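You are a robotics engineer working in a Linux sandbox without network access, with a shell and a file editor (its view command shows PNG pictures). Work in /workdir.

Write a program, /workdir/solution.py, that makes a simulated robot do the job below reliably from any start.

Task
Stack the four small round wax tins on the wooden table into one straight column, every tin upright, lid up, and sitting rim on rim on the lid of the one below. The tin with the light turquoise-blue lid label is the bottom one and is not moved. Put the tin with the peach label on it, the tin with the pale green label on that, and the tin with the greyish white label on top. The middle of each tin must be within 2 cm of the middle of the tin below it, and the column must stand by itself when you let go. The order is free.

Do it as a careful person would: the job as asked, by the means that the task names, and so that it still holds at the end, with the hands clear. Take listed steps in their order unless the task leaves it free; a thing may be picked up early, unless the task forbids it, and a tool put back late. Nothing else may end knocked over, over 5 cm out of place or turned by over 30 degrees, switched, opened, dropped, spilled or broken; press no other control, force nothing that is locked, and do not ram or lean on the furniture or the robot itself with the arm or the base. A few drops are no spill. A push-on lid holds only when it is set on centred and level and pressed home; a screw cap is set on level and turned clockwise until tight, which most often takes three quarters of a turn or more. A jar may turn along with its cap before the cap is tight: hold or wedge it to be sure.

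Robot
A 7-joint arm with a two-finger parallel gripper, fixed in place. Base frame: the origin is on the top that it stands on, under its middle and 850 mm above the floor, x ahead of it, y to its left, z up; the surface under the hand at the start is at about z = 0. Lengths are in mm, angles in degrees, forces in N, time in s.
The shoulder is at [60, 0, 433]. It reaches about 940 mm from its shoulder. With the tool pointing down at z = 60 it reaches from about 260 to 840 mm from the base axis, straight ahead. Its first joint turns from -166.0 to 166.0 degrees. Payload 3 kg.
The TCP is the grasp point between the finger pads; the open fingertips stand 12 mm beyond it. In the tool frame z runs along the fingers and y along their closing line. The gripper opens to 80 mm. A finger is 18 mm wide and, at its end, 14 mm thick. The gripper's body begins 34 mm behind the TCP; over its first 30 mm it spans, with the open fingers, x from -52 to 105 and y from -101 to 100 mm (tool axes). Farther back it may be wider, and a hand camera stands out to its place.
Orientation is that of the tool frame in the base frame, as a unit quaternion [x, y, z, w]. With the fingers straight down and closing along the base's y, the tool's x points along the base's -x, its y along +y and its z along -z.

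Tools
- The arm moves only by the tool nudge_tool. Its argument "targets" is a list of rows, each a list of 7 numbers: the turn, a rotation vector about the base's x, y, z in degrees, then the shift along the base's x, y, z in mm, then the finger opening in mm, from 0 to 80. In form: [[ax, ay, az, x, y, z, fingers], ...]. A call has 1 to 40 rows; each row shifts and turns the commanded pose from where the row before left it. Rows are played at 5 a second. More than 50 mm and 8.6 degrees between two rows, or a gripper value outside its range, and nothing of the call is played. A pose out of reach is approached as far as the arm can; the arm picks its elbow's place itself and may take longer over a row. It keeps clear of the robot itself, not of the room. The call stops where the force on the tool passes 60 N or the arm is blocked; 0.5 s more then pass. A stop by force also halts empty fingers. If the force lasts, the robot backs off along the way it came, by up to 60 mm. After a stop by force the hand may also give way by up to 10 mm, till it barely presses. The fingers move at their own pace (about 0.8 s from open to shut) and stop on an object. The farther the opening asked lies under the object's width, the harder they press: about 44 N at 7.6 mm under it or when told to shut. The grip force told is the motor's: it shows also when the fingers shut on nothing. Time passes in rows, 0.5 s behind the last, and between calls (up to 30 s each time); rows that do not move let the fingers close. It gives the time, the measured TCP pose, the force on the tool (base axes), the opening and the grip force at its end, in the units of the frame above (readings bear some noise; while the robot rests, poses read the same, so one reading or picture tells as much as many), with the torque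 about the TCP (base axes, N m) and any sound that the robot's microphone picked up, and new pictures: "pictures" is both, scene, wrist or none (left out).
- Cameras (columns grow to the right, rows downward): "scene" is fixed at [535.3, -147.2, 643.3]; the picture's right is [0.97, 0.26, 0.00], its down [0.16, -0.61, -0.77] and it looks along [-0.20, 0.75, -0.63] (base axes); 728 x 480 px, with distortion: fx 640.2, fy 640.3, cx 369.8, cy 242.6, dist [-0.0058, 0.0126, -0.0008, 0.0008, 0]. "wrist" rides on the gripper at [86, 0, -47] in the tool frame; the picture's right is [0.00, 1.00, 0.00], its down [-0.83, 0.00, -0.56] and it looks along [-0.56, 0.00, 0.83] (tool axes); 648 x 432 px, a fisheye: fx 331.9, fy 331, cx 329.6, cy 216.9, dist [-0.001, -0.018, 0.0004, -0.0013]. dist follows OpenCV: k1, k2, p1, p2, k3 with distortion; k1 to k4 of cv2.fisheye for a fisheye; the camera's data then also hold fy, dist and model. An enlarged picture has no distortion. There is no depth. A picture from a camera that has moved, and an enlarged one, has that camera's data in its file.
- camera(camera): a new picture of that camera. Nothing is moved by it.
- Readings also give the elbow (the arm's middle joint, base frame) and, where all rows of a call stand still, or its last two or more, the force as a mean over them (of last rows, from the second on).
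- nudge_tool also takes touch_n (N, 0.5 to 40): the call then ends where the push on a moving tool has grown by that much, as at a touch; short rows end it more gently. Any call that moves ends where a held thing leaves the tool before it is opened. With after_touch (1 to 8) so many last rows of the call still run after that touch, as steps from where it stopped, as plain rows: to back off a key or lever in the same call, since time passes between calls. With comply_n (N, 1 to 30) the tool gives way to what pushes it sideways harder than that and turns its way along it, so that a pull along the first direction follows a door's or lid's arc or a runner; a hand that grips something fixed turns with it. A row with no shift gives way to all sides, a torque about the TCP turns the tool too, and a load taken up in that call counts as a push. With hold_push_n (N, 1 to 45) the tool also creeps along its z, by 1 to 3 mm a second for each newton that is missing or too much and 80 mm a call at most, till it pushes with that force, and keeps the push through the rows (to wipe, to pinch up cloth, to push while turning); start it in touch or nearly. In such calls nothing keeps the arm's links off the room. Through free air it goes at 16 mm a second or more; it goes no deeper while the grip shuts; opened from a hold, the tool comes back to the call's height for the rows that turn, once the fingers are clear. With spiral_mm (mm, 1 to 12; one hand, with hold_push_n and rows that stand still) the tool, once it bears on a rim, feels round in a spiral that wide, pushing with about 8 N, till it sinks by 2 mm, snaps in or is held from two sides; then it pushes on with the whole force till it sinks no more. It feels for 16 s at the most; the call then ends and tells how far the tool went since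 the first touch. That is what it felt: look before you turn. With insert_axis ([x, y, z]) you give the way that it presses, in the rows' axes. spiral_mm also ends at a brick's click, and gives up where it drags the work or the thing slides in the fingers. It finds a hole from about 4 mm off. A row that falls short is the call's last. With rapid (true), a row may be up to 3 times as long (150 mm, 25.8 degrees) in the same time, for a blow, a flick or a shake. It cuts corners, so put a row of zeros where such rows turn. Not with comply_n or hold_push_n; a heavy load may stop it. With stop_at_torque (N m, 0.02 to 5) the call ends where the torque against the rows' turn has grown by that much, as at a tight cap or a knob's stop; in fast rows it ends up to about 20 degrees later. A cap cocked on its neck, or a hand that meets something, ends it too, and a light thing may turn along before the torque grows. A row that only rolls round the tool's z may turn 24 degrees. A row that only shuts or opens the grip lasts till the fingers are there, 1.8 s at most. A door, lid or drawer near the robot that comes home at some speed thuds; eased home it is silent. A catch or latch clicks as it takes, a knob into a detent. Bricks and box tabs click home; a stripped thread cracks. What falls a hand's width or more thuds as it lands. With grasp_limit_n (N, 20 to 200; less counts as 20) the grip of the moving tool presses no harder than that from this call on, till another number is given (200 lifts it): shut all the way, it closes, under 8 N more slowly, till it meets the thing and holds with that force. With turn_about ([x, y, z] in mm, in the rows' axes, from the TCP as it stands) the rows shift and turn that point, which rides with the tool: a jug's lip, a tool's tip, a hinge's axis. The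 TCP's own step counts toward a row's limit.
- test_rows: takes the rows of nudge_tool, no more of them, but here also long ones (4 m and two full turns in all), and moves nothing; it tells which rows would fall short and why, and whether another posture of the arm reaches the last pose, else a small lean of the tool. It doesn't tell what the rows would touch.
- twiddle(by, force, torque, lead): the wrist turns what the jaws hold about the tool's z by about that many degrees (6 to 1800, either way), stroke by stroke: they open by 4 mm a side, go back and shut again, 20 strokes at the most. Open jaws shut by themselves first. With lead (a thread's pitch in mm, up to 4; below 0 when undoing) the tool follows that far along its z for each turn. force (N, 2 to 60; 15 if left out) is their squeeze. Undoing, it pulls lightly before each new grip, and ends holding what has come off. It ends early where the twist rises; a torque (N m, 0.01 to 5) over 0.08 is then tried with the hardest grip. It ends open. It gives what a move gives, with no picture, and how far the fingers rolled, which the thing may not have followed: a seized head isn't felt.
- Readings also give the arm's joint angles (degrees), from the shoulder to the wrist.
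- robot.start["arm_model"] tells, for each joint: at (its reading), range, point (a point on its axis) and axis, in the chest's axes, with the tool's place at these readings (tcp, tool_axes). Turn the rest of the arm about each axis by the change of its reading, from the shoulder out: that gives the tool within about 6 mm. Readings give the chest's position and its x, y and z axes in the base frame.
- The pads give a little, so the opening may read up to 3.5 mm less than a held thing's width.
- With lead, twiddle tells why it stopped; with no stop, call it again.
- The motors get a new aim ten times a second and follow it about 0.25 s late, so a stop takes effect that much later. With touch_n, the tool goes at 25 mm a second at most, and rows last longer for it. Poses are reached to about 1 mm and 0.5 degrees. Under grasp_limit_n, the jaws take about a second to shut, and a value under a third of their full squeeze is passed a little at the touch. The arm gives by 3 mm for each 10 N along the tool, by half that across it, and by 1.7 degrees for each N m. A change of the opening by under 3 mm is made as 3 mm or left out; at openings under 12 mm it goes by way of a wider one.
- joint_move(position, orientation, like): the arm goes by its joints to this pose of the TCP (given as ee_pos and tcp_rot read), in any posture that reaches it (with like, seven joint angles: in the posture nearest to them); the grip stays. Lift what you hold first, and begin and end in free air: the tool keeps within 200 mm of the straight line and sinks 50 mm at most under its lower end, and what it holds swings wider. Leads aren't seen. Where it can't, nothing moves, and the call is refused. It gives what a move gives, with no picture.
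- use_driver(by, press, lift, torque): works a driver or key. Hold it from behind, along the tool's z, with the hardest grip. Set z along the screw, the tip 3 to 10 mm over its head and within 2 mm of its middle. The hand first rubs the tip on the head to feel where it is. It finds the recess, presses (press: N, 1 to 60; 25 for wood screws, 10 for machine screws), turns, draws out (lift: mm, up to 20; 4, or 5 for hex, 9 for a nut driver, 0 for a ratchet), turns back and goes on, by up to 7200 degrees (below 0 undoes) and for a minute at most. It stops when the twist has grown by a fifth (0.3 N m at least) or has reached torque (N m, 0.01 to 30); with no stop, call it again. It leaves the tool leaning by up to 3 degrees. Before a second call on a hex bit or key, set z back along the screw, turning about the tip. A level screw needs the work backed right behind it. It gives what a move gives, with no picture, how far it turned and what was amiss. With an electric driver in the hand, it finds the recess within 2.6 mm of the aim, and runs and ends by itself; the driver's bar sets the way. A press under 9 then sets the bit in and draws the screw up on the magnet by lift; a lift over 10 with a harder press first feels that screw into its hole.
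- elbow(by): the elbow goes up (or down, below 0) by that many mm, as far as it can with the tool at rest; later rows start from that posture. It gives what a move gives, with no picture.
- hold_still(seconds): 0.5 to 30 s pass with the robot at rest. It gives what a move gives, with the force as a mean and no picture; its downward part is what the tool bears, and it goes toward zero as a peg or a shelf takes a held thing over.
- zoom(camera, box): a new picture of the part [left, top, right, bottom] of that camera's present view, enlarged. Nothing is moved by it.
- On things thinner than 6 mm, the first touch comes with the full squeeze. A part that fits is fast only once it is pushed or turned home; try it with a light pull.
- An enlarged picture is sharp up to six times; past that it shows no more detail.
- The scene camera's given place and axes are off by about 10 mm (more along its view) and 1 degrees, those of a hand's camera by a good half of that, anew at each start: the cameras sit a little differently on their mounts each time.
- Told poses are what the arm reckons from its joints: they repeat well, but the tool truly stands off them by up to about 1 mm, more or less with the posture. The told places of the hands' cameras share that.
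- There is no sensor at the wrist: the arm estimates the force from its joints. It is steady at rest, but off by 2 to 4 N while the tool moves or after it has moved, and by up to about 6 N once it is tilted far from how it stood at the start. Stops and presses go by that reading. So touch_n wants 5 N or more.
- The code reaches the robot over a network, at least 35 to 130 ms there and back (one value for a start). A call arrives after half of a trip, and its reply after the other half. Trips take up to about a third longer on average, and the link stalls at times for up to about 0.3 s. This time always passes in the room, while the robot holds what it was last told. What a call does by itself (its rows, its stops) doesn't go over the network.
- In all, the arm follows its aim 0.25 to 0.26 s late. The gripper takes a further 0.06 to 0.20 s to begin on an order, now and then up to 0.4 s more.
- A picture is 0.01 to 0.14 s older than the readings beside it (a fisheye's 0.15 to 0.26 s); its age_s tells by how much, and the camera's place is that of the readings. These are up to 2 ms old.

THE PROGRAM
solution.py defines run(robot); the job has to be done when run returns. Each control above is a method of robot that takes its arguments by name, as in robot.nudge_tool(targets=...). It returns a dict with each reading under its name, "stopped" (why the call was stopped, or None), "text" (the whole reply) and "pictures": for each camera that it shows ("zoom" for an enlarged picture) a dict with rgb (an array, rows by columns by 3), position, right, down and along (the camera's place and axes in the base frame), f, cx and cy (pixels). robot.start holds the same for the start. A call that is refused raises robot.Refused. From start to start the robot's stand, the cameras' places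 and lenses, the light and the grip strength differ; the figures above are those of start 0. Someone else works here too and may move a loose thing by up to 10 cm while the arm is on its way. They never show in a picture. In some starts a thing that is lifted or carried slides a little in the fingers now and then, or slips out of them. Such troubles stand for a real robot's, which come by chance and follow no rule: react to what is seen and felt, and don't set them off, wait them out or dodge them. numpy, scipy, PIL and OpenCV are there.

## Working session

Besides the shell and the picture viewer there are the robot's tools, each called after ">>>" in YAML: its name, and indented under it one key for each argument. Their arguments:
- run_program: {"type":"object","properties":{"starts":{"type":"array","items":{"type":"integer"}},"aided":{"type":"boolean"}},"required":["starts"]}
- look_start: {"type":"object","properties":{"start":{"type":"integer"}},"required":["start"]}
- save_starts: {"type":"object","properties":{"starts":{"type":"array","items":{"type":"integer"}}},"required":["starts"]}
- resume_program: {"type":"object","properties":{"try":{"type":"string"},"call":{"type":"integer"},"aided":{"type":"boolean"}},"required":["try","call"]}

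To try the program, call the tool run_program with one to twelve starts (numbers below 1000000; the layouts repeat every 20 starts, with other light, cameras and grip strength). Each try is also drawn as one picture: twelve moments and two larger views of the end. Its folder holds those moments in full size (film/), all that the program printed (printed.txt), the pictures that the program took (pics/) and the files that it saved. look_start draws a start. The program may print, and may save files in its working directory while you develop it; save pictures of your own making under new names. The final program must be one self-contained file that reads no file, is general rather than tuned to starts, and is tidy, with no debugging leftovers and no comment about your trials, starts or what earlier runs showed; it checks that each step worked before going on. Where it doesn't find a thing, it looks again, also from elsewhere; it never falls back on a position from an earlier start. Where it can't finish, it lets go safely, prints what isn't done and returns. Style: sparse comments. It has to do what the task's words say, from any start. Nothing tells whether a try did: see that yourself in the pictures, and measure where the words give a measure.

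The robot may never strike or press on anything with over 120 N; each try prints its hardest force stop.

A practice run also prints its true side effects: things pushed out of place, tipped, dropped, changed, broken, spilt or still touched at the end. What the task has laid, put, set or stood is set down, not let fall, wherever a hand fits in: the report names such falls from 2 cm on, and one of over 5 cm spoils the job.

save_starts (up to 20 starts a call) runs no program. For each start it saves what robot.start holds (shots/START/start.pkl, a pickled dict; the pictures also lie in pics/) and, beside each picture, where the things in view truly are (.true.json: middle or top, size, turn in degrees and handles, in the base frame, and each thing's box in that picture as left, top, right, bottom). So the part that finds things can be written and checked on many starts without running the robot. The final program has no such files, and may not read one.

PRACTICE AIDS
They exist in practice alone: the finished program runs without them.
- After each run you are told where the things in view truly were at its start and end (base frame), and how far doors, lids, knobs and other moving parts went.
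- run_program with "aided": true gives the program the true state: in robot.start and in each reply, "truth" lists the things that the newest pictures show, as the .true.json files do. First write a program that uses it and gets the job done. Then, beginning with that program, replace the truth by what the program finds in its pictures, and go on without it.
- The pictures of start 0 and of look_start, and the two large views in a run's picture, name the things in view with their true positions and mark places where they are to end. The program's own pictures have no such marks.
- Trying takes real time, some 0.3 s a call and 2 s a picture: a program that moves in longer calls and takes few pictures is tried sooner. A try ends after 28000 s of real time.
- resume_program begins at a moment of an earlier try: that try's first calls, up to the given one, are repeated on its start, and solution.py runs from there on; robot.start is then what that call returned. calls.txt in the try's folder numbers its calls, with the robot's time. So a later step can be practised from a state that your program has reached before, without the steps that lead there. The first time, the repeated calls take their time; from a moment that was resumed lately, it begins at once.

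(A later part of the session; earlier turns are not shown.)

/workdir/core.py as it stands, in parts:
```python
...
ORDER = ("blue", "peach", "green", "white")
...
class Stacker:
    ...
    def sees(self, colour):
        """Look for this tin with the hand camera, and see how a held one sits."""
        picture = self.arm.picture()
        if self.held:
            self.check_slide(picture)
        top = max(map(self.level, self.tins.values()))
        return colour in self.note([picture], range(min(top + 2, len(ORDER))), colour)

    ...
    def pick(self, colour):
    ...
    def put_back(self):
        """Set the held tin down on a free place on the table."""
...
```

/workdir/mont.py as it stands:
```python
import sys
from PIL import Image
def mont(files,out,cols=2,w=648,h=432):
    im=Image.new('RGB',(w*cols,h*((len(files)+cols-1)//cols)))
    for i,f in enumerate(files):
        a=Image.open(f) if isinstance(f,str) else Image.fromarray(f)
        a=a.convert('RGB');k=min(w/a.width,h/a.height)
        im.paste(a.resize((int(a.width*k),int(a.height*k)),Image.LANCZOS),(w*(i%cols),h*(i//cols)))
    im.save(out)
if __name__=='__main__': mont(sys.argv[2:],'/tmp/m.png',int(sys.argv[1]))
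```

>>> run_program:
  starts: [100,101,102,103,104,105,106,107,108,109,110,112]

```text
start 100: the program ran to its end; ended at 150 s after 97 calls; force stops 0; side effects: none; picture: runs/018_start100/film.png
truly, at the start (base frame, mm): candle tin middle [644.0, 546.0, 21.0], turned -49.0 degrees; candle tin middle [510.0, 471.0, 21.0], turned -49.0 degrees; candle tin middle [416.0, 351.0, 21.0], turned -49.0 degrees; candle tin middle [297.0, 289.0, 21.0], turned -49.0 degrees
truly, at the end (base frame, mm): candle tin middle [509.0, 471.0, 63.0], turned -151.0 degrees; candle tin middle [510.0, 471.0, 21.0], turned -50.0 degrees; candle tin middle [508.0, 471.0, 105.0], turned -81.0 degrees; candle tin middle [508.0, 471.0, 147.0], turned 17.0 degrees; thanks stamp middle [452.0, 631.0, 34.0], turned 41.0 degrees; fine liner middle [321.0, 521.0, 5.0], turned 41.0 degrees; open ink pad middle [535.0, 703.0, 6.0], turned 41.0 degrees; note pad middle [230.0, 613.0, 6.0], turned 41.0 degrees; plain card middle [420.0, 776.0, 0.0], its own corners [[398.0, 688.0, 0.0], [511.0, 784.0, 0.0], [442.0, 864.0, 0.0], [330.0, 768.0, 0.0]], 100% lying open
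truly, parts that move: embosser crank turns from 0 (shut) to 1440 (open) degrees: 0 at the start, 0 to 0 on the way, 0 at the end

start 101: the program ran to its end; ended at 125 s after 77 calls; force stops 0; side effects: none; picture: runs/018_start101/film.png
truly, at the start (base frame, mm): candle tin middle [559.0, 634.0, 17.0], turned -42.0 degrees; candle tin middle [437.0, 542.0, 17.0], turned -42.0 degrees; candle tin middle [360.0, 410.0, 17.0], turned -42.0 degrees; candle tin middle [252.0, 332.0, 17.0], turned -42.0 degrees
truly, at the end (base frame, mm): candle tin middle [438.0, 541.0, 59.0], turned -143.0 degrees; candle tin middle [438.0, 542.0, 17.0], turned -42.0 degrees; candle tin middle [438.0, 540.0, 101.0], turned 35.0 degrees; candle tin middle [438.0, 540.0, 143.0], turned -27.0 degrees; thanks stamp middle [357.0, 693.0, 30.0], turned 48.0 degrees; fine liner middle [244.0, 566.0, 1.0], turned 48.0 degrees; open ink pad middle [430.0, 775.0, 2.0], turned 48.0 degrees; note pad middle [141.0, 644.0, 2.0], turned 48.0 degrees; plain card middle [307.0, 831.0, -4.0], its own corners [[297.0, 741.0, -4.0], [395.0, 852.0, -4.0], [316.0, 922.0, -4.0], [218.0, 811.0, -4.0]], 100% lying open
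truly, parts that move: embosser crank turns from 0 (shut) to 1440 (open) degrees: 0 at the start, 0 to 0 on the way, 0 at the end

start 102: the program ran to its end; ended at 126 s after 81 calls; force stops 0; side effects: none; picture: runs/018_start102/film.png
truly, at the start (base frame, mm): candle tin middle [563.0, 572.0, 11.0], turned -42.0 degrees; candle tin middle [440.0, 481.0, 11.0], turned -42.0 degrees; candle tin middle [361.0, 351.0, 11.0], turned -42.0 degrees; candle tin middle [251.0, 275.0, 11.0], turned -42.0 degrees; pin back middle [73.0, 431.0, -3.0], turned -12.0 degrees; badge shell middle [23.0, 476.0, -3.0], turned -42.0 degrees; fine liner middle [246.0, 509.0, -4.0], turned 48.0 degrees; badge parts tray middle [25.0, 428.0, -1.0], turned -42.0 degrees; note pad middle [145.0, 589.0, -4.0], turned 48.0 degrees; pin back middle [26.0, 379.0, -3.0], turned -42.0 degrees; badge shell middle [-24.0, 425.0, -3.0], turned -42.0 degrees; brass eyelet middle [-87.0, 324.0, -4.0], turned -42.0 degrees; thanks stamp middle [362.0, 634.0, 24.0], turned 48.0 degrees; brass eyelet middle [-113.0, 348.0, -4.0], turned -42.0 degrees; gift tag middle [-16.0, 235.0, -9.0], its own corners [[-3.0, 175.0, -9.0], [44.0, 227.0, -9.0], [-30.0, 294.0, -9.0], [-77.0, 243.0, -9.0]], 100% lying open; eyelet tray middle [-112.0, 322.0, -4.0], turned -42.0 degrees
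truly, at the end (base frame, mm): candle tin middle [440.0, 482.0, 53.0], turned -37.0 degrees; candle tin middle [440.0, 482.0, 11.0], turned -43.0 degrees; candle tin middle [440.0, 482.0, 95.0], turned 65.0 degrees; candle tin middle [440.0, 482.0, 137.0], turned -2.0 degrees; thanks stamp middle [362.0, 634.0, 24.0], turned 48.0 degrees; fine liner middle [246.0, 509.0, -4.0], turned 48.0 degrees; open ink pad middle [436.0, 715.0, -3.0], turned 48.0 degrees; note pad middle [145.0, 589.0, -4.0], turned 48.0 degrees; plain card middle [314.0, 773.0, -9.0], its own corners [[302.0, 683.0, -9.0], [402.0, 792.0, -9.0], [325.0, 863.0, -9.0], [225.0, 754.0, -9.0]], 100% lying open
truly, parts that move: embosser crank turns from 0 (shut) to 1440 (open) degrees: 0 at the start, 0 to 0 on the way, 0 at the end

start 103: the program ran to its end; ended at 128 s after 77 calls; force stops 0; side effects: none; picture: runs/018_start103/film.png
truly, at the start (base frame, mm): candle tin middle [593.0, 577.0, 16.0], turned -46.0 degrees; candle tin middle [465.0, 493.0, 16.0], turned -46.0 degrees; candle tin middle [379.0, 366.0, 16.0], turned -46.0 degrees; candle tin middle [265.0, 297.0, 16.0], turned -46.0 degrees; fine liner middle [273.0, 531.0, 0.0], turned 44.0 degrees; pin back middle [96.0, 462.0, 2.0], turned -16.0 degrees; note pad middle [176.0, 616.0, 1.0], turned 44.0 degrees; badge shell middle [49.0, 510.0, 2.0], turned -46.0 degrees; badge parts tray middle [48.0, 461.0, 4.0], turned -46.0 degrees; pin back middle [47.0, 413.0, 2.0], turned -46.0 degrees; badge shell middle [-1.0, 461.0, 2.0], turned -46.0 degrees; thanks stamp middle [396.0, 649.0, 29.0], turned 44.0 degrees; gift tag middle [-4.0, 271.0, -5.0], its own corners [[6.0, 211.0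, -5.0], [56.0, 260.0, -5.0], [-14.0, 331.0, -5.0], [-64.0, 282.0, -5.0]], 100% lying open; brass eyelet middle [-69.0, 364.0, 1.0], turned -46.0 degrees; embosser crank middle [256.0, 835.0, 70.0], turned to 0.0 degrees (shut 0.0, open 1440.0); brass eyelet middle [-94.0, 389.0, 1.0], turned -46.0 degrees
truly, at the end (base frame, mm): candle tin middle [465.0, 492.0, 58.0], turned -147.0 degrees; candle tin middle [465.0, 493.0, 16.0], turned -46.0 degrees; candle tin middle [469.0, 496.0, 100.0], turned 32.0 degrees; candle tin middle [469.0, 495.0, 142.0], turned 10.0 degrees; thanks stamp middle [396.0, 649.0, 29.0], turned 44.0 degrees; fine liner middle [273.0, 531.0, 0.0], turned 44.0 degrees; open ink pad middle [474.0, 726.0, 1.0], turned 44.0 degrees; note pad middle [176.0, 616.0, 1.0], turned 44.0 degrees; plain card middle [355.0, 791.0, -5.0], its own corners [[339.0, 702.0, -5.0], [444.0, 805.0, -5.0], [371.0, 880.0, -5.0], [265.0, 777.0, -5.0]], 100% lying open
truly, parts that move: embosser crank turns from 0 (shut) to 1440 (open) degrees: 0 at the start, 0 to 0 on the way, 0 at the end; stamps drawer slides from 0 (shut) to 336 (open) mm: 0 at the start, 0 to 0 on the way, 0 at the end

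start 104: the program ran to its end; ended at 120 s after 77 calls; force stops 0; side effects: none; picture: runs/018_start104/film.png
truly, at the start (base frame, mm): candle tin middle [536.0, 579.0, 19.0], turned -43.0 degrees; candle tin middle [411.0, 491.0, 19.0], turned -43.0 degrees; candle tin middle [330.0, 361.0, 19.0], turned -43.0 degrees; candle tin middle [219.0, 287.0, 19.0], turned -43.0 degrees
truly, at the end (base frame, mm): candle tin middle [411.0, 490.0, 61.0], turned -159.0 degrees; candle tin middle [411.0, 491.0, 19.0], turned -43.0 degrees; candle tin middle [412.0, 490.0, 103.0], turned 32.0 degrees; candle tin middle [412.0, 489.0, 145.0], turned 10.0 degrees; thanks stamp middle [336.0, 644.0, 32.0], turned 47.0 degrees; fine liner middle [218.0, 521.0, 3.0], turned 47.0 degrees; open ink pad middle [411.0, 724.0, 4.0], turned 47.0 degrees; note pad middle [118.0, 602.0, 4.0], turned 47.0 degrees; plain card middle [289.0, 784.0, -2.0], its own corners [[277.0, 694.0, -2.0], [378.0, 802.0, -2.0], [302.0, 874.0, -2.0], [200.0, 766.0, -2.0]], 100% lying open
truly, parts that move: embosser crank turns from 0 (shut) to 1440 (open) degrees: 0 at the start, 0 to 0 on the way, 0 at the end

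start 105: the program ran to its end; ended at 126 s after 77 calls; force stops 0; side effects: none; picture: runs/018_start105/film.png
truly, at the start (base frame, mm): candle tin middle [16.0, -826.0, 12.0], turned -179.0 degrees; candle tin middle [42.0, -675.0, 12.0], turned -179.0 degrees; candle tin middle [9.0, -526.0, 12.0], turned -179.0 degrees; candle tin middle [36.0, -395.0, 12.0], turned -179.0 degrees; pin back middle [272.0, -384.0, -2.0], turned -149.0 degrees; pin back middle [270.0, -314.0, -2.0], turned -179.0 degrees; badge parts tray middle [305.0, -349.0, 0.0], turned -179.0 degrees; badge shell middle [340.0, -383.0, -2.0], turned -179.0 degrees; fine liner middle [201.0, -561.0, -4.0], turned -89.0 degrees; badge shell middle [338.0, -313.0, -2.0], turned -179.0 degrees; note pad middle [329.0, -548.0, -3.0], turned -89.0 degrees; brass eyelet middle [313.0, -196.0, -3.0], turned -179.0 degrees; gift tag middle [201.0, -181.0, -9.0], its own corners [[150.0, -147.0, -9.0], [152.0, -217.0, -9.0], [252.0, -215.0, -9.0], [250.0, -145.0, -9.0]], 100% lying open; brass eyelet middle [349.0, -196.0, -3.0], turned -179.0 degrees; eyelet tray middle [331.0, -178.0, -3.0], turned -179.0 degrees; brass eyelet middle [312.0, -160.0, -3.0], turned -179.0 degrees
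truly, at the end (base frame, mm): candle tin middle [42.0, -675.0, 54.0], turned 78.0 degrees; candle tin middle [42.0, -675.0, 12.0], turned -179.0 degrees; candle tin middle [44.0, -673.0, 96.0], turned -115.0 degrees; candle tin middle [44.0, -673.0, 138.0], turned -162.0 degrees; thanks stamp middle [204.0, -731.0, 25.0], turned -89.0 degrees; fine liner middle [201.0, -561.0, -4.0], turned -89.0 degrees; open ink pad middle [206.0, -841.0, -3.0], turned -89.0 degrees; note pad middle [329.0, -548.0, -3.0], turned -89.0 degrees; plain card middle [335.0, -798.0, -9.0], its own corners [[281.0, -725.0, -9.0], [285.0, -873.0, -9.0], [390.0, -871.0, -9.0], [386.0, -723.0, -9.0]], 100% lying open
truly, parts that move: embosser crank turns from 0 (shut) to 1440 (open) degrees: 0 at the start, 0 to 0 on the way, 0 at the end

start 106: the program ran to its end; ended at 122 s after 77 calls; force stops 0; side effects: none; picture: runs/018_start106/film.png
truly, at the start (base frame, mm): candle tin middle [625.0, 552.0, 16.0], turned -47.0 degrees; candle tin middle [495.0, 472.0, 16.0], turned -47.0 degrees; candle tin middle [404.0, 349.0, 16.0], turned -47.0 degrees; candle tin middle [288.0, 283.0, 16.0], turned -47.0 degrees; pin back middle [73.0, 407.0, 2.0], turned -47.0 degrees; badge shell middle [27.0, 457.0, 2.0], turned -47.0 degrees; badge parts tray middle [76.0, 455.0, 4.0], turned -47.0 degrees; brass eyelet middle [-44.0, 361.0, 1.0], turned -47.0 degrees; pin back middle [125.0, 454.0, 2.0], turned -17.0 degrees; brass eyelet middle [-68.0, 388.0, 1.0], turned -47.0 degrees; badge shell middle [79.0, 504.0, 2.0], turned -47.0 degrees; eyelet tray middle [-69.0, 363.0, 1.0], turned -47.0 degrees; brass eyelet middle [-70.0, 337.0, 1.0],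 turned -47.0 degrees; gift tag middle [18.0, 267.0, -5.0], its own corners [[26.0, 206.0, -5.0], [78.0, 254.0, -5.0], [10.0, 327.0, -5.0], [-41.0, 280.0, -5.0]], 100% lying open; brass eyelet middle [-95.0, 364.0, 1.0], turned -47.0 degrees; gift tag middle [-55.0, 199.0, -5.0], its own corners [[-47.0, 139.0, -5.0], [4.0, 186.0, -5.0], [-63.0, 260.0, -5.0], [-115.0, 212.0, -5.0]], 100% lying open
truly, at the end (base frame, mm): candle tin middle [495.0, 473.0, 58.0], turned -149.0 degrees; candle tin middle [495.0, 473.0, 16.0], turned -48.0 degrees; candle tin middle [496.0, 473.0, 100.0], turned 29.0 degrees; candle tin middle [497.0, 473.0, 142.0], turned -6.0 degrees; thanks stamp middle [431.0, 631.0, 29.0], turned 43.0 degrees; fine liner middle [304.0, 517.0, 1.0], turned 43.0 degrees; open ink pad middle [512.0, 705.0, 2.0], turned 43.0 degrees; note pad middle [210.0, 605.0, 1.0], turned 43.0 degrees; plain card middle [394.0, 774.0, -5.0], its own corners [[375.0, 685.0, -5.0], [485.0, 785.0, -5.0], [414.0, 863.0, -5.0], [304.0, 763.0, -5.0]], 100% lying open
truly, parts that move: embosser crank turns from 0 (shut) to 1440 (open) degrees: 0 at the start, 0 to 0 on the way, 0 at the end; stamps drawer slides from 0 (shut) to 336 (open) mm: 0 at the start, 0 to 0 on the way, 0 at the end

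start 107: the program ran to its end; ended at 125 s after 77 calls; force stops 0; side effects: none; picture: runs/018_start107/film.png
truly, at the start (base frame, mm): candle tin middle [10.0, -773.0, 18.0], turned -178.0 degrees; candle tin middle [34.0, -622.0, 18.0], turned -178.0 degrees; candle tin middle [-1.0, -473.0, 18.0], turned -178.0 degrees; candle tin middle [24.0, -342.0, 18.0], turned -178.0 degrees; pin back middle [260.0, -328.0, 4.0], turned -148.0 degrees; pin back middle [258.0, -259.0, 4.0], turned -178.0 degrees; badge parts tray middle [293.0, -292.0, 6.0], turned -178.0 degrees; badge shell middle [328.0, -326.0, 4.0], turned -178.0 degrees; fine liner middle [191.0, -506.0, 2.0], turned -88.0 degrees; badge shell middle [326.0, -256.0, 4.0], turned -178.0 degrees; note pad middle [320.0, -491.0, 3.0], turned -88.0 degrees; gift tag middle [187.0, -126.0, -3.0], its own corners [[136.0, -93.0, -3.0], [138.0, -163.0, -3.0], [238.0, -159.0, -3.0], [236.0, -89.0, -3.0]], 100% lying open; brass eyelet middle [299.0, -140.0, 3.0], turned -178.0 degrees; brass eyelet middle [335.0, -139.0, 3.0], turned -178.0 degrees; eyelet tray middle [317.0, -121.0, 3.0], turned -178.0 degrees; brass eyelet middle [298.0, -104.0, 3.0], turned -178.0 degrees
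truly, at the end (base frame, mm): candle tin middle [34.0, -622.0, 60.0], turned 79.0 degrees; candle tin middle [35.0, -622.0, 18.0], turned -178.0 degrees; candle tin middle [33.0, -621.0, 101.0], turned -113.0 degrees; candle tin middle [33.0, -621.0, 143.0], turned -100.0 degrees; thanks stamp middle [196.0, -676.0, 31.0], turned -88.0 degrees; fine liner middle [191.0, -506.0, 2.0], turned -88.0 degrees; open ink pad middle [200.0, -786.0, 3.0], turned -88.0 degrees; note pad middle [320.0, -491.0, 3.0], turned -88.0 degrees; plain card middle [329.0, -741.0, -3.0], its own corners [[274.0, -669.0, -3.0], [279.0, -817.0, -3.0], [384.0, -813.0, -3.0], [379.0, -665.0, -3.0]], 100% lying open
truly, parts that move: embosser crank turns from 0 (shut) to 1440 (open) degrees: 0 at the start, 0 to 0 on the way, 0 at the end; stamps drawer slides from 0 (shut) to 336 (open) mm: 0 at the start, 0 to 0 on the way, 0 at the end

start 108: the program ran to its end; ended at 128 s after 82 calls; force stops 0; side effects: none; picture: runs/018_start108/film.png
truly, at the start (base frame, mm): candle tin middle [637.0, 532.0, 18.0], turned -48.0 degrees; candle tin middle [505.0, 455.0, 18.0], turned -48.0 degrees; candle tin middle [414.0, 332.0, 18.0], turned -48.0 degrees; candle tin middle [297.0, 268.0, 18.0], turned -48.0 degrees
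truly, at the end (base frame, mm): candle tin middle [506.0, 455.0, 60.0], turned -150.0 degrees; candle tin middle [506.0, 455.0, 18.0], turned -49.0 degrees; candle tin middle [507.0, 455.0, 102.0], turned 26.0 degrees; candle tin middle [508.0, 454.0, 144.0], turned -21.0 degrees; thanks stamp middle [444.0, 614.0, 31.0], turned 42.0 degrees; fine liner middle [316.0, 501.0, 2.0], turned 42.0 degrees; open ink pad middle [526.0, 687.0, 3.0], turned 42.0 degrees; note pad middle [223.0, 591.0, 3.0], turned 42.0 degrees; plain card middle [409.0, 757.0, -3.0], its own corners [[389.0, 669.0, -3.0], [499.0, 768.0, -3.0], [429.0, 846.0, -3.0], [319.0, 747.0, -3.0]], 100% lying open
truly, parts that move: embosser crank turns from 0 (shut) to 1440 (open) degrees: 0 at the start, 0 to 0 on the way, 0 at the end

start 109: the program ran to its end; ended at 126 s after 77 calls; force stops 0; side effects: none; picture: runs/018_start109/film.png
truly, at the start (base frame, mm): candle tin middle [578.0, 495.0, 19.0], turned -50.0 degrees; candle tin middle [443.0, 422.0, 19.0], turned -50.0 degrees; candle tin middle [348.0, 302.0, 19.0], turned -50.0 degrees; candle tin middle [229.0, 242.0, 19.0], turned -50.0 degrees; fine liner middle [255.0, 474.0, 4.0], turned 40.0 degrees; thanks stamp middle [387.0, 583.0, 32.0], turned 40.0 degrees
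truly, at the end (base frame, mm): candle tin middle [444.0, 421.0, 61.0], turned -166.0 degrees; candle tin middle [443.0, 422.0, 19.0], turned -50.0 degrees; candle tin middle [444.0, 421.0, 103.0], turned 26.0 degrees; candle tin middle [445.0, 419.0, 145.0], turned 2.0 degrees; thanks stamp middle [387.0, 583.0, 32.0], turned 40.0 degrees; fine liner middle [255.0, 474.0, 4.0], turned 40.0 degrees; open ink pad middle [471.0, 653.0, 5.0], turned 40.0 degrees; note pad middle [165.0, 567.0, 4.0], turned 40.0 degrees; plain card middle [357.0, 727.0, -1.0], its own corners [[334.0, 640.0, -1.0], [447.0, 735.0, -1.0], [380.0, 815.0, -1.0], [266.0, 720.0, -1.0]], 100% lying open
truly, parts that move: embosser crank turns from 0 (shut) to 1440 (open) degrees: 0 at the start, 0 to 0 on the way, 0 at the end

start 110: the program ran to its end; ended at 131 s after 81 calls; force stops 0; side effects: none; picture: runs/018_start110/film.png
truly, at the start (base frame, mm): candle tin middle [692.0, 568.0, 13.0], turned -50.0 degrees; candle tin middle [558.0, 494.0, 13.0], turned -50.0 degrees; candle tin middle [463.0, 374.0, 13.0], turned -50.0 degrees; candle tin middle [344.0, 313.0, 13.0], turned -50.0 degrees; pin back middle [188.0, 490.0, -1.0], turned -20.0 degrees; pin back middle [135.0, 445.0, -1.0], turned -50.0 degrees; fine liner middle [370.0, 546.0, -2.0], turned 40.0 degrees; badge parts tray middle [140.0, 494.0, 1.0], turned -50.0 degrees; badge shell middle [144.0, 542.0, -1.0], turned -50.0 degrees; badge shell middle [91.0, 497.0, -1.0], turned -50.0 degrees; gift tag middle [74.0, 308.0, -7.0], its own corners [[80.0, 247.0, -7.0], [133.0, 292.0, -7.0], [69.0, 368.0, -7.0], [15.0, 323.0, -7.0]], 100% lying open; note pad middle [279.0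, 638.0, -2.0], turned 40.0 degrees; brass eyelet middle [16.0, 405.0, -1.0], turned -50.0 degrees; brass eyelet middle [-8.0, 432.0, -1.0], turned -50.0 degrees; brass eyelet middle [-12.0, 382.0, -1.0], turned -50.0 degrees; eyelet tray middle [-10.0, 407.0, -2.0], turned -50.0 degrees
truly, at the end (base frame, mm): candle tin middle [559.0, 493.0, 55.0], turned -151.0 degrees; candle tin middle [558.0, 494.0, 13.0], turned -50.0 degrees; candle tin middle [560.0, 491.0, 97.0], turned 27.0 degrees; candle tin middle [561.0, 490.0, 139.0], turned -54.0 degrees; thanks stamp middle [501.0, 655.0, 26.0], turned 40.0 degrees; fine liner middle [370.0, 546.0, -2.0], turned 40.0 degrees; open ink pad middle [585.0, 726.0, -1.0], turned 40.0 degrees; note pad middle [279.0, 638.0, -2.0], turned 40.0 degrees; plain card middle [471.0, 799.0, -7.0], its own corners [[448.0, 711.0, -7.0], [561.0, 807.0, -7.0], [493.0, 887.0, -7.0], [380.0, 792.0, -7.0]], 100% lying open
truly, parts that move: embosser crank turns from 0 (shut) to 1440 (open) degrees: 0 at the start, 0 to 0 on the way, 0 at the end; stamps drawer slides from 0 (shut) to 336 (open) mm: 0 at the start, 0 to 0 on the way, 0 at the end

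start 112: the program ran to its end; ended at 123 s after 77 calls; force stops 0; side effects: none; picture: runs/018_start112/film.png
truly, at the start (base frame, mm): candle tin middle [839.0, 2.0, 15.0], turned -87.0 degrees; candle tin middle [687.0, 24.0, 15.0], turned -87.0 degrees; candle tin middle [539.0, -15.0, 15.0], turned -87.0 degrees; candle tin middle [408.0, 8.0, 15.0], turned -87.0 degrees; fine liner middle [568.0, 178.0, -1.0], turned 3.0 degrees; note pad middle [551.0, 306.0, 0.0], turned 3.0 degrees; pin back middle [389.0, 243.0, 1.0], turned -57.0 degrees; badge shell middle [385.0, 311.0, 1.0], turned -87.0 degrees; badge parts tray middle [352.0, 275.0, 3.0], turned -87.0 degrees; pin back middle [319.0, 239.0, 1.0], turned -87.0 degrees; badge shell middle [315.0, 307.0, 1.0], turned -87.0 degrees; thanks stamp middle [738.0, 187.0, 28.0], turned 3.0 degrees; embosser crank middle [755.0, 419.0, 69.0], turned to 0.0 degrees (shut 0.0, open 1440.0); embosser folder middle [607.0, 534.0, 47.0], turned to -0.0 degrees (shut 0.0, open 100.0); embosser sled middle [608.0, 535.0, 39.0], slid to 0.0 (shut 0.0, open 280.0); plain card middle [800.0, 321.0, -6.0], its own corners [[729.0, 264.0, -6.0], [877.0, 272.0, -6.0], [871.0, 377.0, -6.0], [724.0, 369.0, -6.0]], 100% lying open
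truly, at the end (base frame, mm): candle tin middle [687.0, 24.0, 57.0], turned 170.0 degrees; candle tin middle [687.0, 24.0, 15.0], turned -87.0 degrees; candle tin middle [687.0, 23.0, 99.0], turned -23.0 degrees; candle tin middle [687.0, 23.0, 141.0], turned -11.0 degrees; thanks stamp middle [738.0, 187.0, 28.0], turned 3.0 degrees; fine liner middle [568.0, 178.0, -1.0], turned 3.0 degrees; open ink pad middle [848.0, 193.0, 0.0], turned 3.0 degrees; note pad middle [551.0, 306.0, 0.0], turned 3.0 degrees; plain card middle [800.0, 321.0, -6.0], its own corners [[729.0, 264.0, -6.0], [877.0, 272.0, -6.0], [871.0, 377.0, -6.0], [724.0, 369.0, -6.0]], 100% lying open
truly, parts that move: embosser crank turns from 0 (shut) to 1440 (open) degrees: 0 at the start, 0 to 0 on the way, 0 at the end; embosser folder turns from 0 (shut) to 100 (open) degrees: -0 at the start, -0 to -0 on the way, -0 at the end; embosser sled slides from 0 (shut) to 280 (open) mm: 0 at the start, 0 to 0 on the way, 0 at the end
```

```bash
cd /workdir && python summ2.py '018_*'
```

```text
== 018_start100
#39    saw green [419.48 256.75  41.  ] 0.69 0.02 True was [415.03 350.7   40.99]
 #69 t=105.2 n=31 p=[298.9, 289.3, 127.0] F=[-0.3, 0.1, 0.2] w=0.0/23.2 q=[51, 18, -1, 150, 26, 25, 20] {'stopped in row 6': 'the held thing left the tool; the commanded pose is now the measured one'}
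#69 Trying again: the white tin slipped out of the fingers
== 018_start101
== 018_start102
#20    saw peach [528.83 508.07  32.21] 1.0 0.04 True was [563.1  572.25  31.68]
== 018_start103
#53 placed green [ 2.15  4.33 41.6 ]
== 018_start104
== 018_start105
#46    slide [ 1.1 -0.9  4.6] 0.81
#48    slide [ 1.4 -0.8  5.4] 0.8
#50 touch [-0.35 -0.45 -3.58]
#53 placed green [ 3.6   1.42 41.97]
== 018_start106
== 018_start107
== 018_start108
#39    saw green [367.38 311.71  37.74] 1.0 0.01 True was [414.11 332.8   38.46]
== 018_start109
== 018_start110
== 018_start112
```

```bash
cd /workdir && grep -h '^grasp' runs/018_*/trace.txt | sed 's/Pose.*twist/twist/' | sort | awk '{print $2,$3,$4,$6}' | uniq -c | tr '\n' ';' | tr -s ' '; echo; grep -v 'every row' runs/018_start103/trace.txt | sed -n '/^grasp green/,/^placed green/p' | cut -c1-150; python - <<'E'
import pickle,numpy as np
from mont import mont
a=pickle.load(open('runs/018_start103/log.pkl','rb'))
g=lambda l,i:l[i][2]['pictures']['wrist']['rgb']
mont([g(a,i) for i in range(42,54) if a[i][2].get('pictures')],'/tmp/m.png',2)
E
```

```text
 1 green twist=-135, lean=15, 27; 1 green twist=-135, lean=15, 28; 1 green twist=-135, lean=15, 32; 1 green twist=-150, lean=15, 30; 1 green twist=-150, lean=15, 31; 3 green twist=-150, lean=15, 32; 1 green twist=-150, lean=15, 35; 1 green twist=-165, lean=15, 28; 1 green twist=-180, lean=15, 31; 1 green twist=-180, lean=15, 43; 1 peach twist=-180, lean=15, 31; 1 peach twist=0, lean=15, 49; 1 peach twist=0, lean=15, 50; 3 peach twist=0, lean=15, 51; 1 peach twist=0, lean=15, 53; 2 peach twist=0, lean=15, 55; 1 peach twist=0, lean=20, 47; 1 peach twist=0, lean=35, 35; 1 peach twist=0, lean=40, 20; 1 white twist=-105, lean=15, 124; 1 white twist=-120, lean=15, 46; 1 white twist=-135, lean=20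, 56; 1 white twist=-150, lean=15, 59; 1 white twist=-150, lean=25, 34; 1 white twist=-165, lean=15, 69; 1 white twist=-165, lean=20, 122; 1 white twist=-165, lean=20, 135; 1 white twist=-165, lean=25, 33; 1 white twist=-165, lean=35, 30; 1 white twist=-180, lean=15, 52; 1 white twist=-225, lean=15, 69; 1 white twist=-75, lean=15, 88;
grasp green Pose(position=array([378.94, 368.16,  17.55]), twist=-150, lean=15, roll=0.0) 32 -230
#40 t=63.5 n=16 p=[379.4, 369.0, 17.6] F=[0.1, 1.4, -2.5] w=79.9/0.1 q=[66, 47, -13, 121, 9, 26, -32] 
#41 t=65.4 n=2 p=[379.4, 369.0, 17.5] F=[0.1, 1.4, -2.5] w=63.0/56.8 q=[66, 47, -13, 121, 9, 26, -32] 
#42 t=66.2 n=1 p=[379.4, 369.0, 17.4] F=[0.2, 1.4, -2.5] w=63.0/56.6 q=[66, 47, -13, 121, 9, 26, -32] 
#45 t=71.4 n=21 p=[396.2, 523.1, 133.3] F=[-0.6, 0.2, -3.6] w=63.0/56.4 q=[66, 39, -7, 111, -21, 28, -84] 
#46 t=72.5 n=1 p=[396.1, 523.1, 133.1] F=[-1.1, 0.6, -3.6] w=63.0/57.2 q=[66, 39, -7, 111, -21, 28, -84] 
   slide [-0.1  0.2  0.4] 0.92
   saw peach [464.41 492.62  76.81] 0.88 -0.06 True
   saw white [267.85 295.77  37.22] 1.0 -0.07 False
#47 t=74.9 n=4 p=[463.9, 493.9, 117.4] F=[-1.6, 0.2, -2.6] w=63.0/57.0 q=[61, 43, -9, 107, -17, 29, -86] 
#48 t=75.8 n=1 p=[463.9, 493.9, 117.1] F=[-1.4, 0.0, -2.7] w=63.0/57.0 q=[61, 43, -9, 107, -17, 29, -86] 
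   slide [0.  0.1 0.2] 0.92
   saw white [265.91 297.41  36.77] 1.0 -0.04 False
#49 t=78.1 n=3 p=[463.1, 492.1, 110.7] F=[-2.3, 0.1, -3.1] w=63.0/56.9 q=[61, 44, -9, 107, -17, 28, -86] 
#50 t=80.6 n=12 p=[463.8, 493.5, 101.0] F=[-2.2, -0.4, -2.4] w=63.0/57.1 q=[61, 46, -9, 106, -18, 28, -86] {'stopped in row 9': "the force on the tool
touch [ 0.36  0.59 -0.93]
#51 t=83.4 n=6 p=[463.2, 493.1, 101.1] F=[-1.0, 0.1, -2.7] w=80.0/0.1 q=[61, 45, -9, 106, -17, 26, -86] 
#52 t=85.1 n=5 p=[463.3, 492.6, 170.5] F=[-2.0, 0.5, -2.2] w=80.0/0.1 q=[60, 36, -8, 109, -18, 33, -87] 
#53 t=85.9 n=1 p=[463.5, 492.8, 170.5] F=[-2.1, 0.4, -2.1] w=80.0/0.1 q=[60, 36, -8, 109, -18, 33, -87] 
   saw green [466.56 496.95 118.41] 0.91 -0.06 True
   saw white [265.97 297.63  36.62] 1.0 -0.07 False
placed green [ 2.15  4.33 41.6 ]
```

View /tmp/m.png

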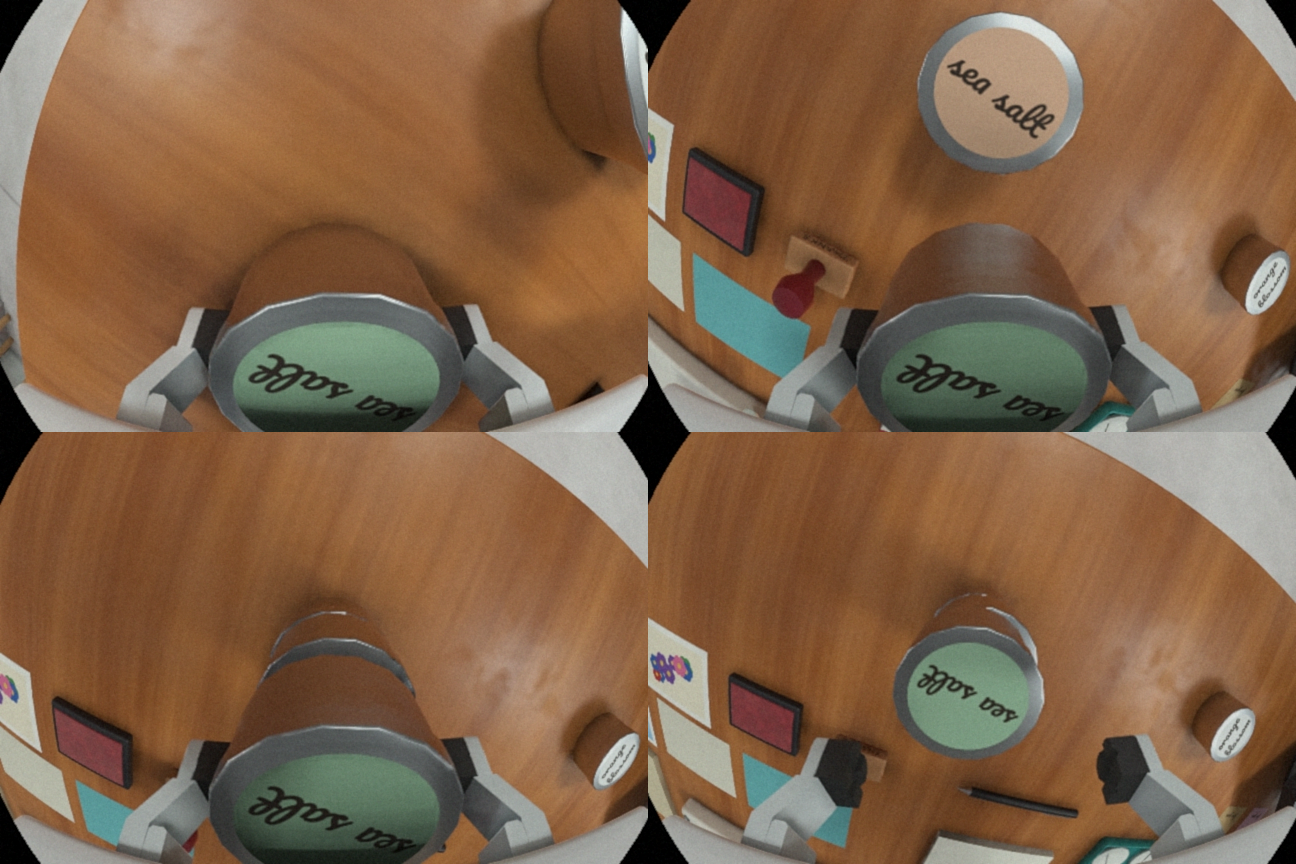

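```bash
cd /workdir && cat > dev_loop.py <<'E'


_work = Stacker.work
def work(self):
    for _ in range(3):
        _work(self)
        print('DEV stacked')
        places = self.vacated[:]
        for colour in ORDER[:0:-1]:
            try:
                self.pick(colour); self.put_back(); self.sees(colour)
            except Setback as e:
                print('DEV', e); break
    _work(self)
Stacker.work = work
E
cat core.py dev_loop.py dev_tail.py > solution.py
```

```text
(no output)
```

>>> run_program:
  starts: [13,31,35,100]
  aided: true

```text
start 13: the program ran to its end; ended at 629 s after 376 calls; force stops 0; side effects: none; picture: runs/019_start13/film.png
truly, at the start (base frame, mm): candle tin middle [908.0, 86.0, 11.0], turned -84.0 degrees; candle tin middle [756.0, 100.0, 11.0], turned -84.0 degrees; candle tin middle [609.0, 55.0, 11.0], turned -84.0 degrees; candle tin middle [477.0, 72.0, 11.0], turned -84.0 degrees; fine liner middle [629.0, 249.0, -4.0], turned 6.0 degrees
truly, at the end (base frame, mm): candle tin middle [758.0, 99.0, 53.0], turned 78.0 degrees; candle tin middle [756.0, 100.0, 11.0], turned -84.0 degrees; candle tin middle [758.0, 97.0, 95.0], turned 139.0 degrees; candle tin middle [759.0, 96.0, 137.0], turned -17.0 degrees; thanks stamp middle [799.0, 266.0, 24.0], turned 6.0 degrees; fine liner middle [629.0, 249.0, -4.0], turned 6.0 degrees; open ink pad middle [908.0, 277.0, -3.0], turned 6.0 degrees; note pad middle [607.0, 377.0, -4.0], turned 6.0 degrees; plain card middle [855.0, 402.0, -9.0], its own corners [[787.0, 342.0, -9.0], [934.0, 357.0, -9.0], [924.0, 462.0, -9.0], [777.0, 447.0, -9.0]], 100% lying open
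truly, parts that move: embosser crank turns from 0 (shut) to 1440 (open) degrees: 0 at the start, 0 to 0 on the way, 0 at the end

start 31: the program ran to its end; ended at 702 s after 421 calls; force stops 0; side effects: none; picture: runs/019_start31/film.png
truly, at the start (base frame, mm): candle tin middle [476.0, 626.0, 16.0], turned -38.0 degrees; candle tin middle [359.0, 528.0, 16.0], turned -38.0 degrees; candle tin middle [290.0, 391.0, 16.0], turned -38.0 degrees; candle tin middle [186.0, 308.0, 16.0], turned -38.0 degrees
truly, at the end (base frame, mm): candle tin middle [361.0, 526.0, 58.0], turned 22.0 degrees; candle tin middle [360.0, 527.0, 16.0], turned -38.0 degrees; candle tin middle [361.0, 525.0, 100.0], turned -86.0 degrees; candle tin middle [362.0, 523.0, 142.0], turned -86.0 degrees; thanks stamp middle [271.0, 674.0, 29.0], turned 52.0 degrees; fine liner middle [164.0, 541.0, 0.0], turned 52.0 degrees; open ink pad middle [340.0, 760.0, 1.0], turned 52.0 degrees; note pad middle [58.0, 614.0, 1.0], turned 52.0 degrees; plain card middle [213.0, 810.0, -5.0], its own corners [[208.0, 719.0, -5.0], [300.0, 835.0, -5.0], [218.0, 900.0, -5.0], [126.0, 784.0, -5.0]], 100% lying open
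truly, parts that move: embosser crank turns from 0 (shut) to 1440 (open) degrees: 0 at the start, 0 to 0 on the way, 0 at the end

start 35: the program ran to its end; ended at 529 s after 330 calls; force stops 0; side effects: tin tipped; picture: runs/019_start35/film.png
truly, at the start (base frame, mm): candle tin middle [561.0, 534.0, 11.0], turned -47.0 degrees; candle tin middle [430.0, 454.0, 11.0], turned -47.0 degrees; candle tin middle [340.0, 330.0, 11.0], turned -47.0 degrees; candle tin middle [225.0, 264.0, 11.0], turned -47.0 degrees
truly, at the end (base frame, mm): candle tin middle [429.0, 449.0, 53.0], turned 128.0 degrees; candle tin middle [429.0, 451.0, 11.0], turned -47.0 degrees; candle tin middle [452.0, 386.0, 23.0], turned 14.0 degrees; candle tin middle [558.0, 524.0, 11.0], turned 70.0 degrees; thanks stamp middle [365.0, 612.0, 24.0], turned 43.0 degrees; open ink pad middle [446.0, 687.0, -3.0], turned 43.0 degrees; fine liner middle [240.0, 497.0, -4.0], turned 43.0 degrees; plain card middle [329.0, 755.0, -10.0], its own corners [[310.0, 666.0, -10.0], [418.0, 767.0, -10.0], [347.0, 844.0, -10.0], [239.0, 743.0, -10.0]], 100% lying open
truly, parts that move: embosser crank turns from 0 (shut) to 1440 (open) degrees: 0 at the start, 0 to 0 on the way, 0 at the end

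start 100: the program ran to its end; ended at 418 s after 253 calls; force stops 0; side effects: tin tipped; picture: runs/019_start100/film.png
truly, at the start (base frame, mm): candle tin middle [644.0, 546.0, 21.0], turned -49.0 degrees; candle tin middle [510.0, 471.0, 21.0], turned -49.0 degrees; candle tin middle [416.0, 351.0, 21.0], turned -49.0 degrees; candle tin middle [297.0, 289.0, 21.0], turned -49.0 degrees
truly, at the end (base frame, mm): candle tin middle [343.0, 478.0, 21.0], turned -6.0 degrees; candle tin middle [508.0, 469.0, 21.0], turned -42.0 degrees; candle tin middle [642.0, 545.0, 21.0], turned 113.0 degrees; candle tin middle [417.0, 352.0, 21.0], turned 25.0 degrees; thanks stamp middle [452.0, 631.0, 34.0], turned 41.0 degrees; fine liner middle [321.0, 521.0, 5.0], turned 41.0 degrees; open ink pad middle [535.0, 703.0, 6.0], turned 41.0 degrees; note pad middle [230.0, 613.0, 6.0], turned 41.0 degrees
truly, parts that move: embosser crank turns from 0 (shut) to 1440 (open) degrees: 0 at the start, 0 to 0 on the way, 0 at the end
```

```bash
cd /workdir && python summ2.py '019_*' | cut -c1-210
```

```text
== 019_start100
#27    slide [ 1.1  0.  11.8] 0.76
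#29    slide [ 1.2  0.  12. ] 0.77
#76 DEV stacked
#181 DEV stacked
 #221 t=373.8 n=28 p=[494.2, 460.3, 98.3] F=[-1.8, -1.2, 1.2] w=0.0/30.2 q=[34, 45, 11, 109, -51, 21, -98] {'stopped in row 5': 'the held thing left the tool; the commanded pose is now the measured one'}
#221 DEV the peach tin slipped out of the fingers
 #235 t=391.7 n=7 p=[436.9, 469.2, 97.9] F=[-0.7, -1.0, -0.3] w=0.0/26.7 q=[39, 42, 10, 114, -54, 20, -90] {'stopped in row 7': 'the held thing left the tool; the commanded pose is now the measured one'}
#235 Trying again: the peach tin slipped out of the fingers
#252 Not done: the peach tin is nowhere to be seen standing lid up. Not stacked: peach, green, white.
== 019_start13
#20 Trying again: stopped in row 13: the force on the tool changed by as much as was asked; the commanded pose now lies on the row's line, as far along as the tool got
#52    slide [ 2.2 -0.1  0.6] 0.84
#54    slide [2.3 0.  0.6] 0.81
#82 DEV stacked
#148 grasp green [850.8 , 158.06,  19.06]), twist=0, lean=15, roll=0.0) 2 -11
 #173 t=281.5 n=15 p=[609.2, 53.2, 131.8] F=[0.2, 1.0, -2.5] w=16.8/0.1 q=[3, 32, -2, 129, -43, 8, -111] {'stopped in row 7': 'the held thing left the tool; the commanded pose is now the measured one'}
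#173 Trying again: the white tin slipped out of the fingers
#200 DEV stacked
#225 DEV stopped in row 21: the force on the tool changed by as much as was asked; the commanded pose now lies on the row's line, as far along as the tool got
 #227 t=371.7 n=6 p=[849.8, 158.9, 97.7] F=[2.3, 1.4, -1.3] w=0.0/45.7 q=[-4, 73, 25, 61, -35, 37, -164] {'stopped in row 4': 'the held thing left the tool; the commanded pose is now the measured one'}
#227 Trying again: the green tin slipped out of the fingers
#235 grasp green [855.72, 137.78,  19.23]), twist=0, lean=15, roll=0.0) 1 -10
#272 DEV stacked
#338 grasp green [849.29, 156.88,  19.22]), twist=0, lean=15, roll=0.0) -2 -12
== 019_start31
#76 DEV stacked
 #169 t=279.0 n=24 p=[290.2, 390.4, 87.6] F=[-0.4, 0.9, -0.8] w=2.0/0.2 q=[46, 33, 12, 132, -21, 32, 2] {'stopped in row 5': 'the held thing left the tool; the commanded pose is now the measured one'}
#169 Trying again: the white tin slipped out of the fingers
#196 DEV stacked
 #251 t=414.3 n=25 p=[185.3, 311.1, 89.6] F=[1.4, 0.8, -0.2] w=6.8/0.0 q=[33, 27, 25, 151, 7, 25, 28] {'stopped in row 4': 'the held thing left the tool; the commanded pose is now the measured one'}
#251 Trying again: the peach tin slipped out of the fingers
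#315 DEV stacked
== 019_start35
#39    saw green [420.71 277.69  34.18] 0.7 0.01 True was [339.87 330.65  33.32]
#81 DEV stacked
 #121 t=189.8 n=25 p=[407.3, 434.9, 89.4] F=[1.4, -1.8, -0.6] w=0.0/36.5 q=[50, 38, -3, 124, -51, 10, -90] {'stopped in row 6': 'the held thing left the tool; the commanded pose is now the measured one'}
#121 DEV the peach tin slipped out of the fingers
#167 DEV stacked
 #260 t=418.3 n=23 p=[557.3, 530.6, 172.0] F=[0.5, -1.3, -0.3] w=0.0/35.9 q=[33, 48, 17, 92, -38, 34, -122] {'heard': 'thud', 'stopped in row 10': 'the held thing left the tool; the commanded pose is now the me
#260 Trying again: the white tin slipped out of the fingers
#287 DEV stacked
 #312 t=502.2 n=12 p=[432.4, 410.7, 131.2] F=[0.0, -1.1, -0.4] w=0.0/35.6 q=[35, 32, 8, 127, -57, 12, -102] {'stopped in row 6': 'the held thing left the tool; the commanded pose is now the measured one'}
#312 DEV the green tin slipped out of the fingers
#329 Not done: the green tin is nowhere to be seen standing lid up. Not stacked: green, white.
```

```bash
cd /workdir && grep -v 'every row' runs/019_start13/trace.txt | sed -n '/^#18 /,/^#29 /p' | sed 's/q=\[[^]]*\]//' | cut -c1-150; echo;  grep -v 'every row' runs/019_start100/trace.txt | sed -n '/^#220 /,/^#241 /p' | sed 's/q=\[[^]]*\]//' | cut -c1-150; echo;  grep -v 'every row' runs/019_start13/trace.txt | sed -n '/^#220 /,/^#228 /p' | sed 's/q=\[[^]]*\]//' | cut -c1-150; python - <<'E'
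import pickle,numpy as np
from mont import mont
P=[]
for s in (35,100):
    a=pickle.load(open(f'runs/019_start{s}/log.pkl','rb'))
    w=[r['pictures']['wrist']['rgb'] for n,k,r in a if r.get('pictures') and 'wrist' in r['pictures']]
    P+=[w[-5],w[-2]]
mont(P,'/tmp/m.png',2)
E
```

```text
#18 t=24.8 n=7 p=[898.6, 86.3, 89.2] F=[0.3, 0.8, -0.5] w=80.0/0.0  
#19 t=25.6 n=1 p=[898.7, 85.9, 89.1] F=[0.6, 0.6, 0.0] w=80.0/0.1  
   TRUE [([908.0, 86.0, 11.0], 0), ([756.0, 100.0, 11.0], 0), ([609.0, 55.0, 11.0], 0), ([477.0, 72.0, 11.0], 0)]
   saw peach [906.88  85.02  30.66] 1.0 -0.06 True
grasp peach Pose(position=array([897.92,  84.11,  18.66]), twist=0, lean=40, roll=0.0) 20 -6
#20 t=29.1 n=16 p=[899.0, 83.8, 47.1] F=[2.0, 0.8, 0.4] w=80.0/0.2  {'stopped in row 13': "the force on the tool changed by as much as was asked; the 
Trying again: stopped in row 13: the force on the tool changed by as much as was asked; the commanded pose now lies on the row's line, as far along as
#22 t=30.4 n=3 p=[897.1, 84.6, 88.0] F=[0.8, -0.3, -1.6] w=80.0/0.1  
#23 t=31.2 n=1 p=[897.1, 84.4, 88.0] F=[0.8, -0.3, -1.5] w=80.0/0.0  
   TRUE [([894.0, 168.0, 11.0], 0), ([756.0, 100.0, 11.0], 0), ([609.0, 55.0, 11.0], 0), ([477.0, 72.0, 11.0], 0)]
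   saw peach [892.99 167.51  30.59] 0.76 0.05 True
#25 t=32.8 n=3 p=[886.8, 165.6, 88.6] F=[0.3, 1.0, -0.3] w=80.0/0.0  
#26 t=33.6 n=1 p=[886.6, 166.4, 88.6] F=[0.1, 0.9, -0.6] w=80.0/0.0  
   TRUE [([894.0, 168.0, 11.0], 0), ([756.0, 100.0, 11.0], 0), ([609.0, 55.0, 11.0], 0), ([477.0, 72.0, 11.0], 0)]
   saw peach [893.28 166.95  30.54] 1.0 -0.04 True
grasp peach Pose(position=array([887.4 , 165.77,  18.54]), twist=0, lean=40, roll=0.0) 21 -4
#27 t=37.7 n=16 p=[887.5, 165.2, 18.7] F=[1.0, 0.5, -0.5] w=80.0/0.0  
#28 t=39.1 n=2 p=[887.6, 165.3, 18.9] F=[1.1, 0.4, -0.3] w=64.0/66.1  
#29 t=39.9 n=1 p=[887.6, 165.3, 18.8] F=[1.0, 0.4, -0.1] w=64.0/65.4  


#220 t=360.0 n=16 p=[753.4, 97.4, 97.3] F=[0.6, 1.8, -0.8] w=80.0/0.1  
#221 t=361.9 n=2 p=[753.4, 97.4, 97.4] F=[0.6, 1.7, -0.7] w=63.2/66.2  
#222 t=362.7 n=1 p=[753.4, 97.5, 97.4] F=[0.6, 1.7, -0.7] w=63.2/65.6  
   TRUE [([756.0, 99.0, 53.0], 0), ([756.0, 100.0, 11.0], 0), ([755.0, 97.0, 95.0], 0), ([625.0, 54.0, 11.0], 0)]
#224 t=365.1 n=9 p=[850.5, 157.4, 128.8] F=[0.3, 2.3, -2.3] w=63.2/65.2  
#225 t=370.2 n=21 p=[850.7, 159.2, 44.8] F=[1.2, 1.2, -1.3] w=63.2/66.6  {'stopped in row 21': "the force on the tool changed by as much as was asked;
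DEV stopped in row 21: the force on the tool changed by as much as was asked; the commanded pose now lies on the row's line, as far along as the tool 
#227 t=371.7 n=6 p=[849.8, 158.9, 97.7] F=[2.3, 1.4, -1.3] w=0.0/45.7  {'stopped in row 4': 'the held thing left the tool; the commanded pose is now t
Trying again: the green tin slipped out of the fingers
#228 t=373.3 n=2 p=[850.0, 158.6, 97.8] F=[2.3, 1.3, -1.4] w=80.0/0.0  
```

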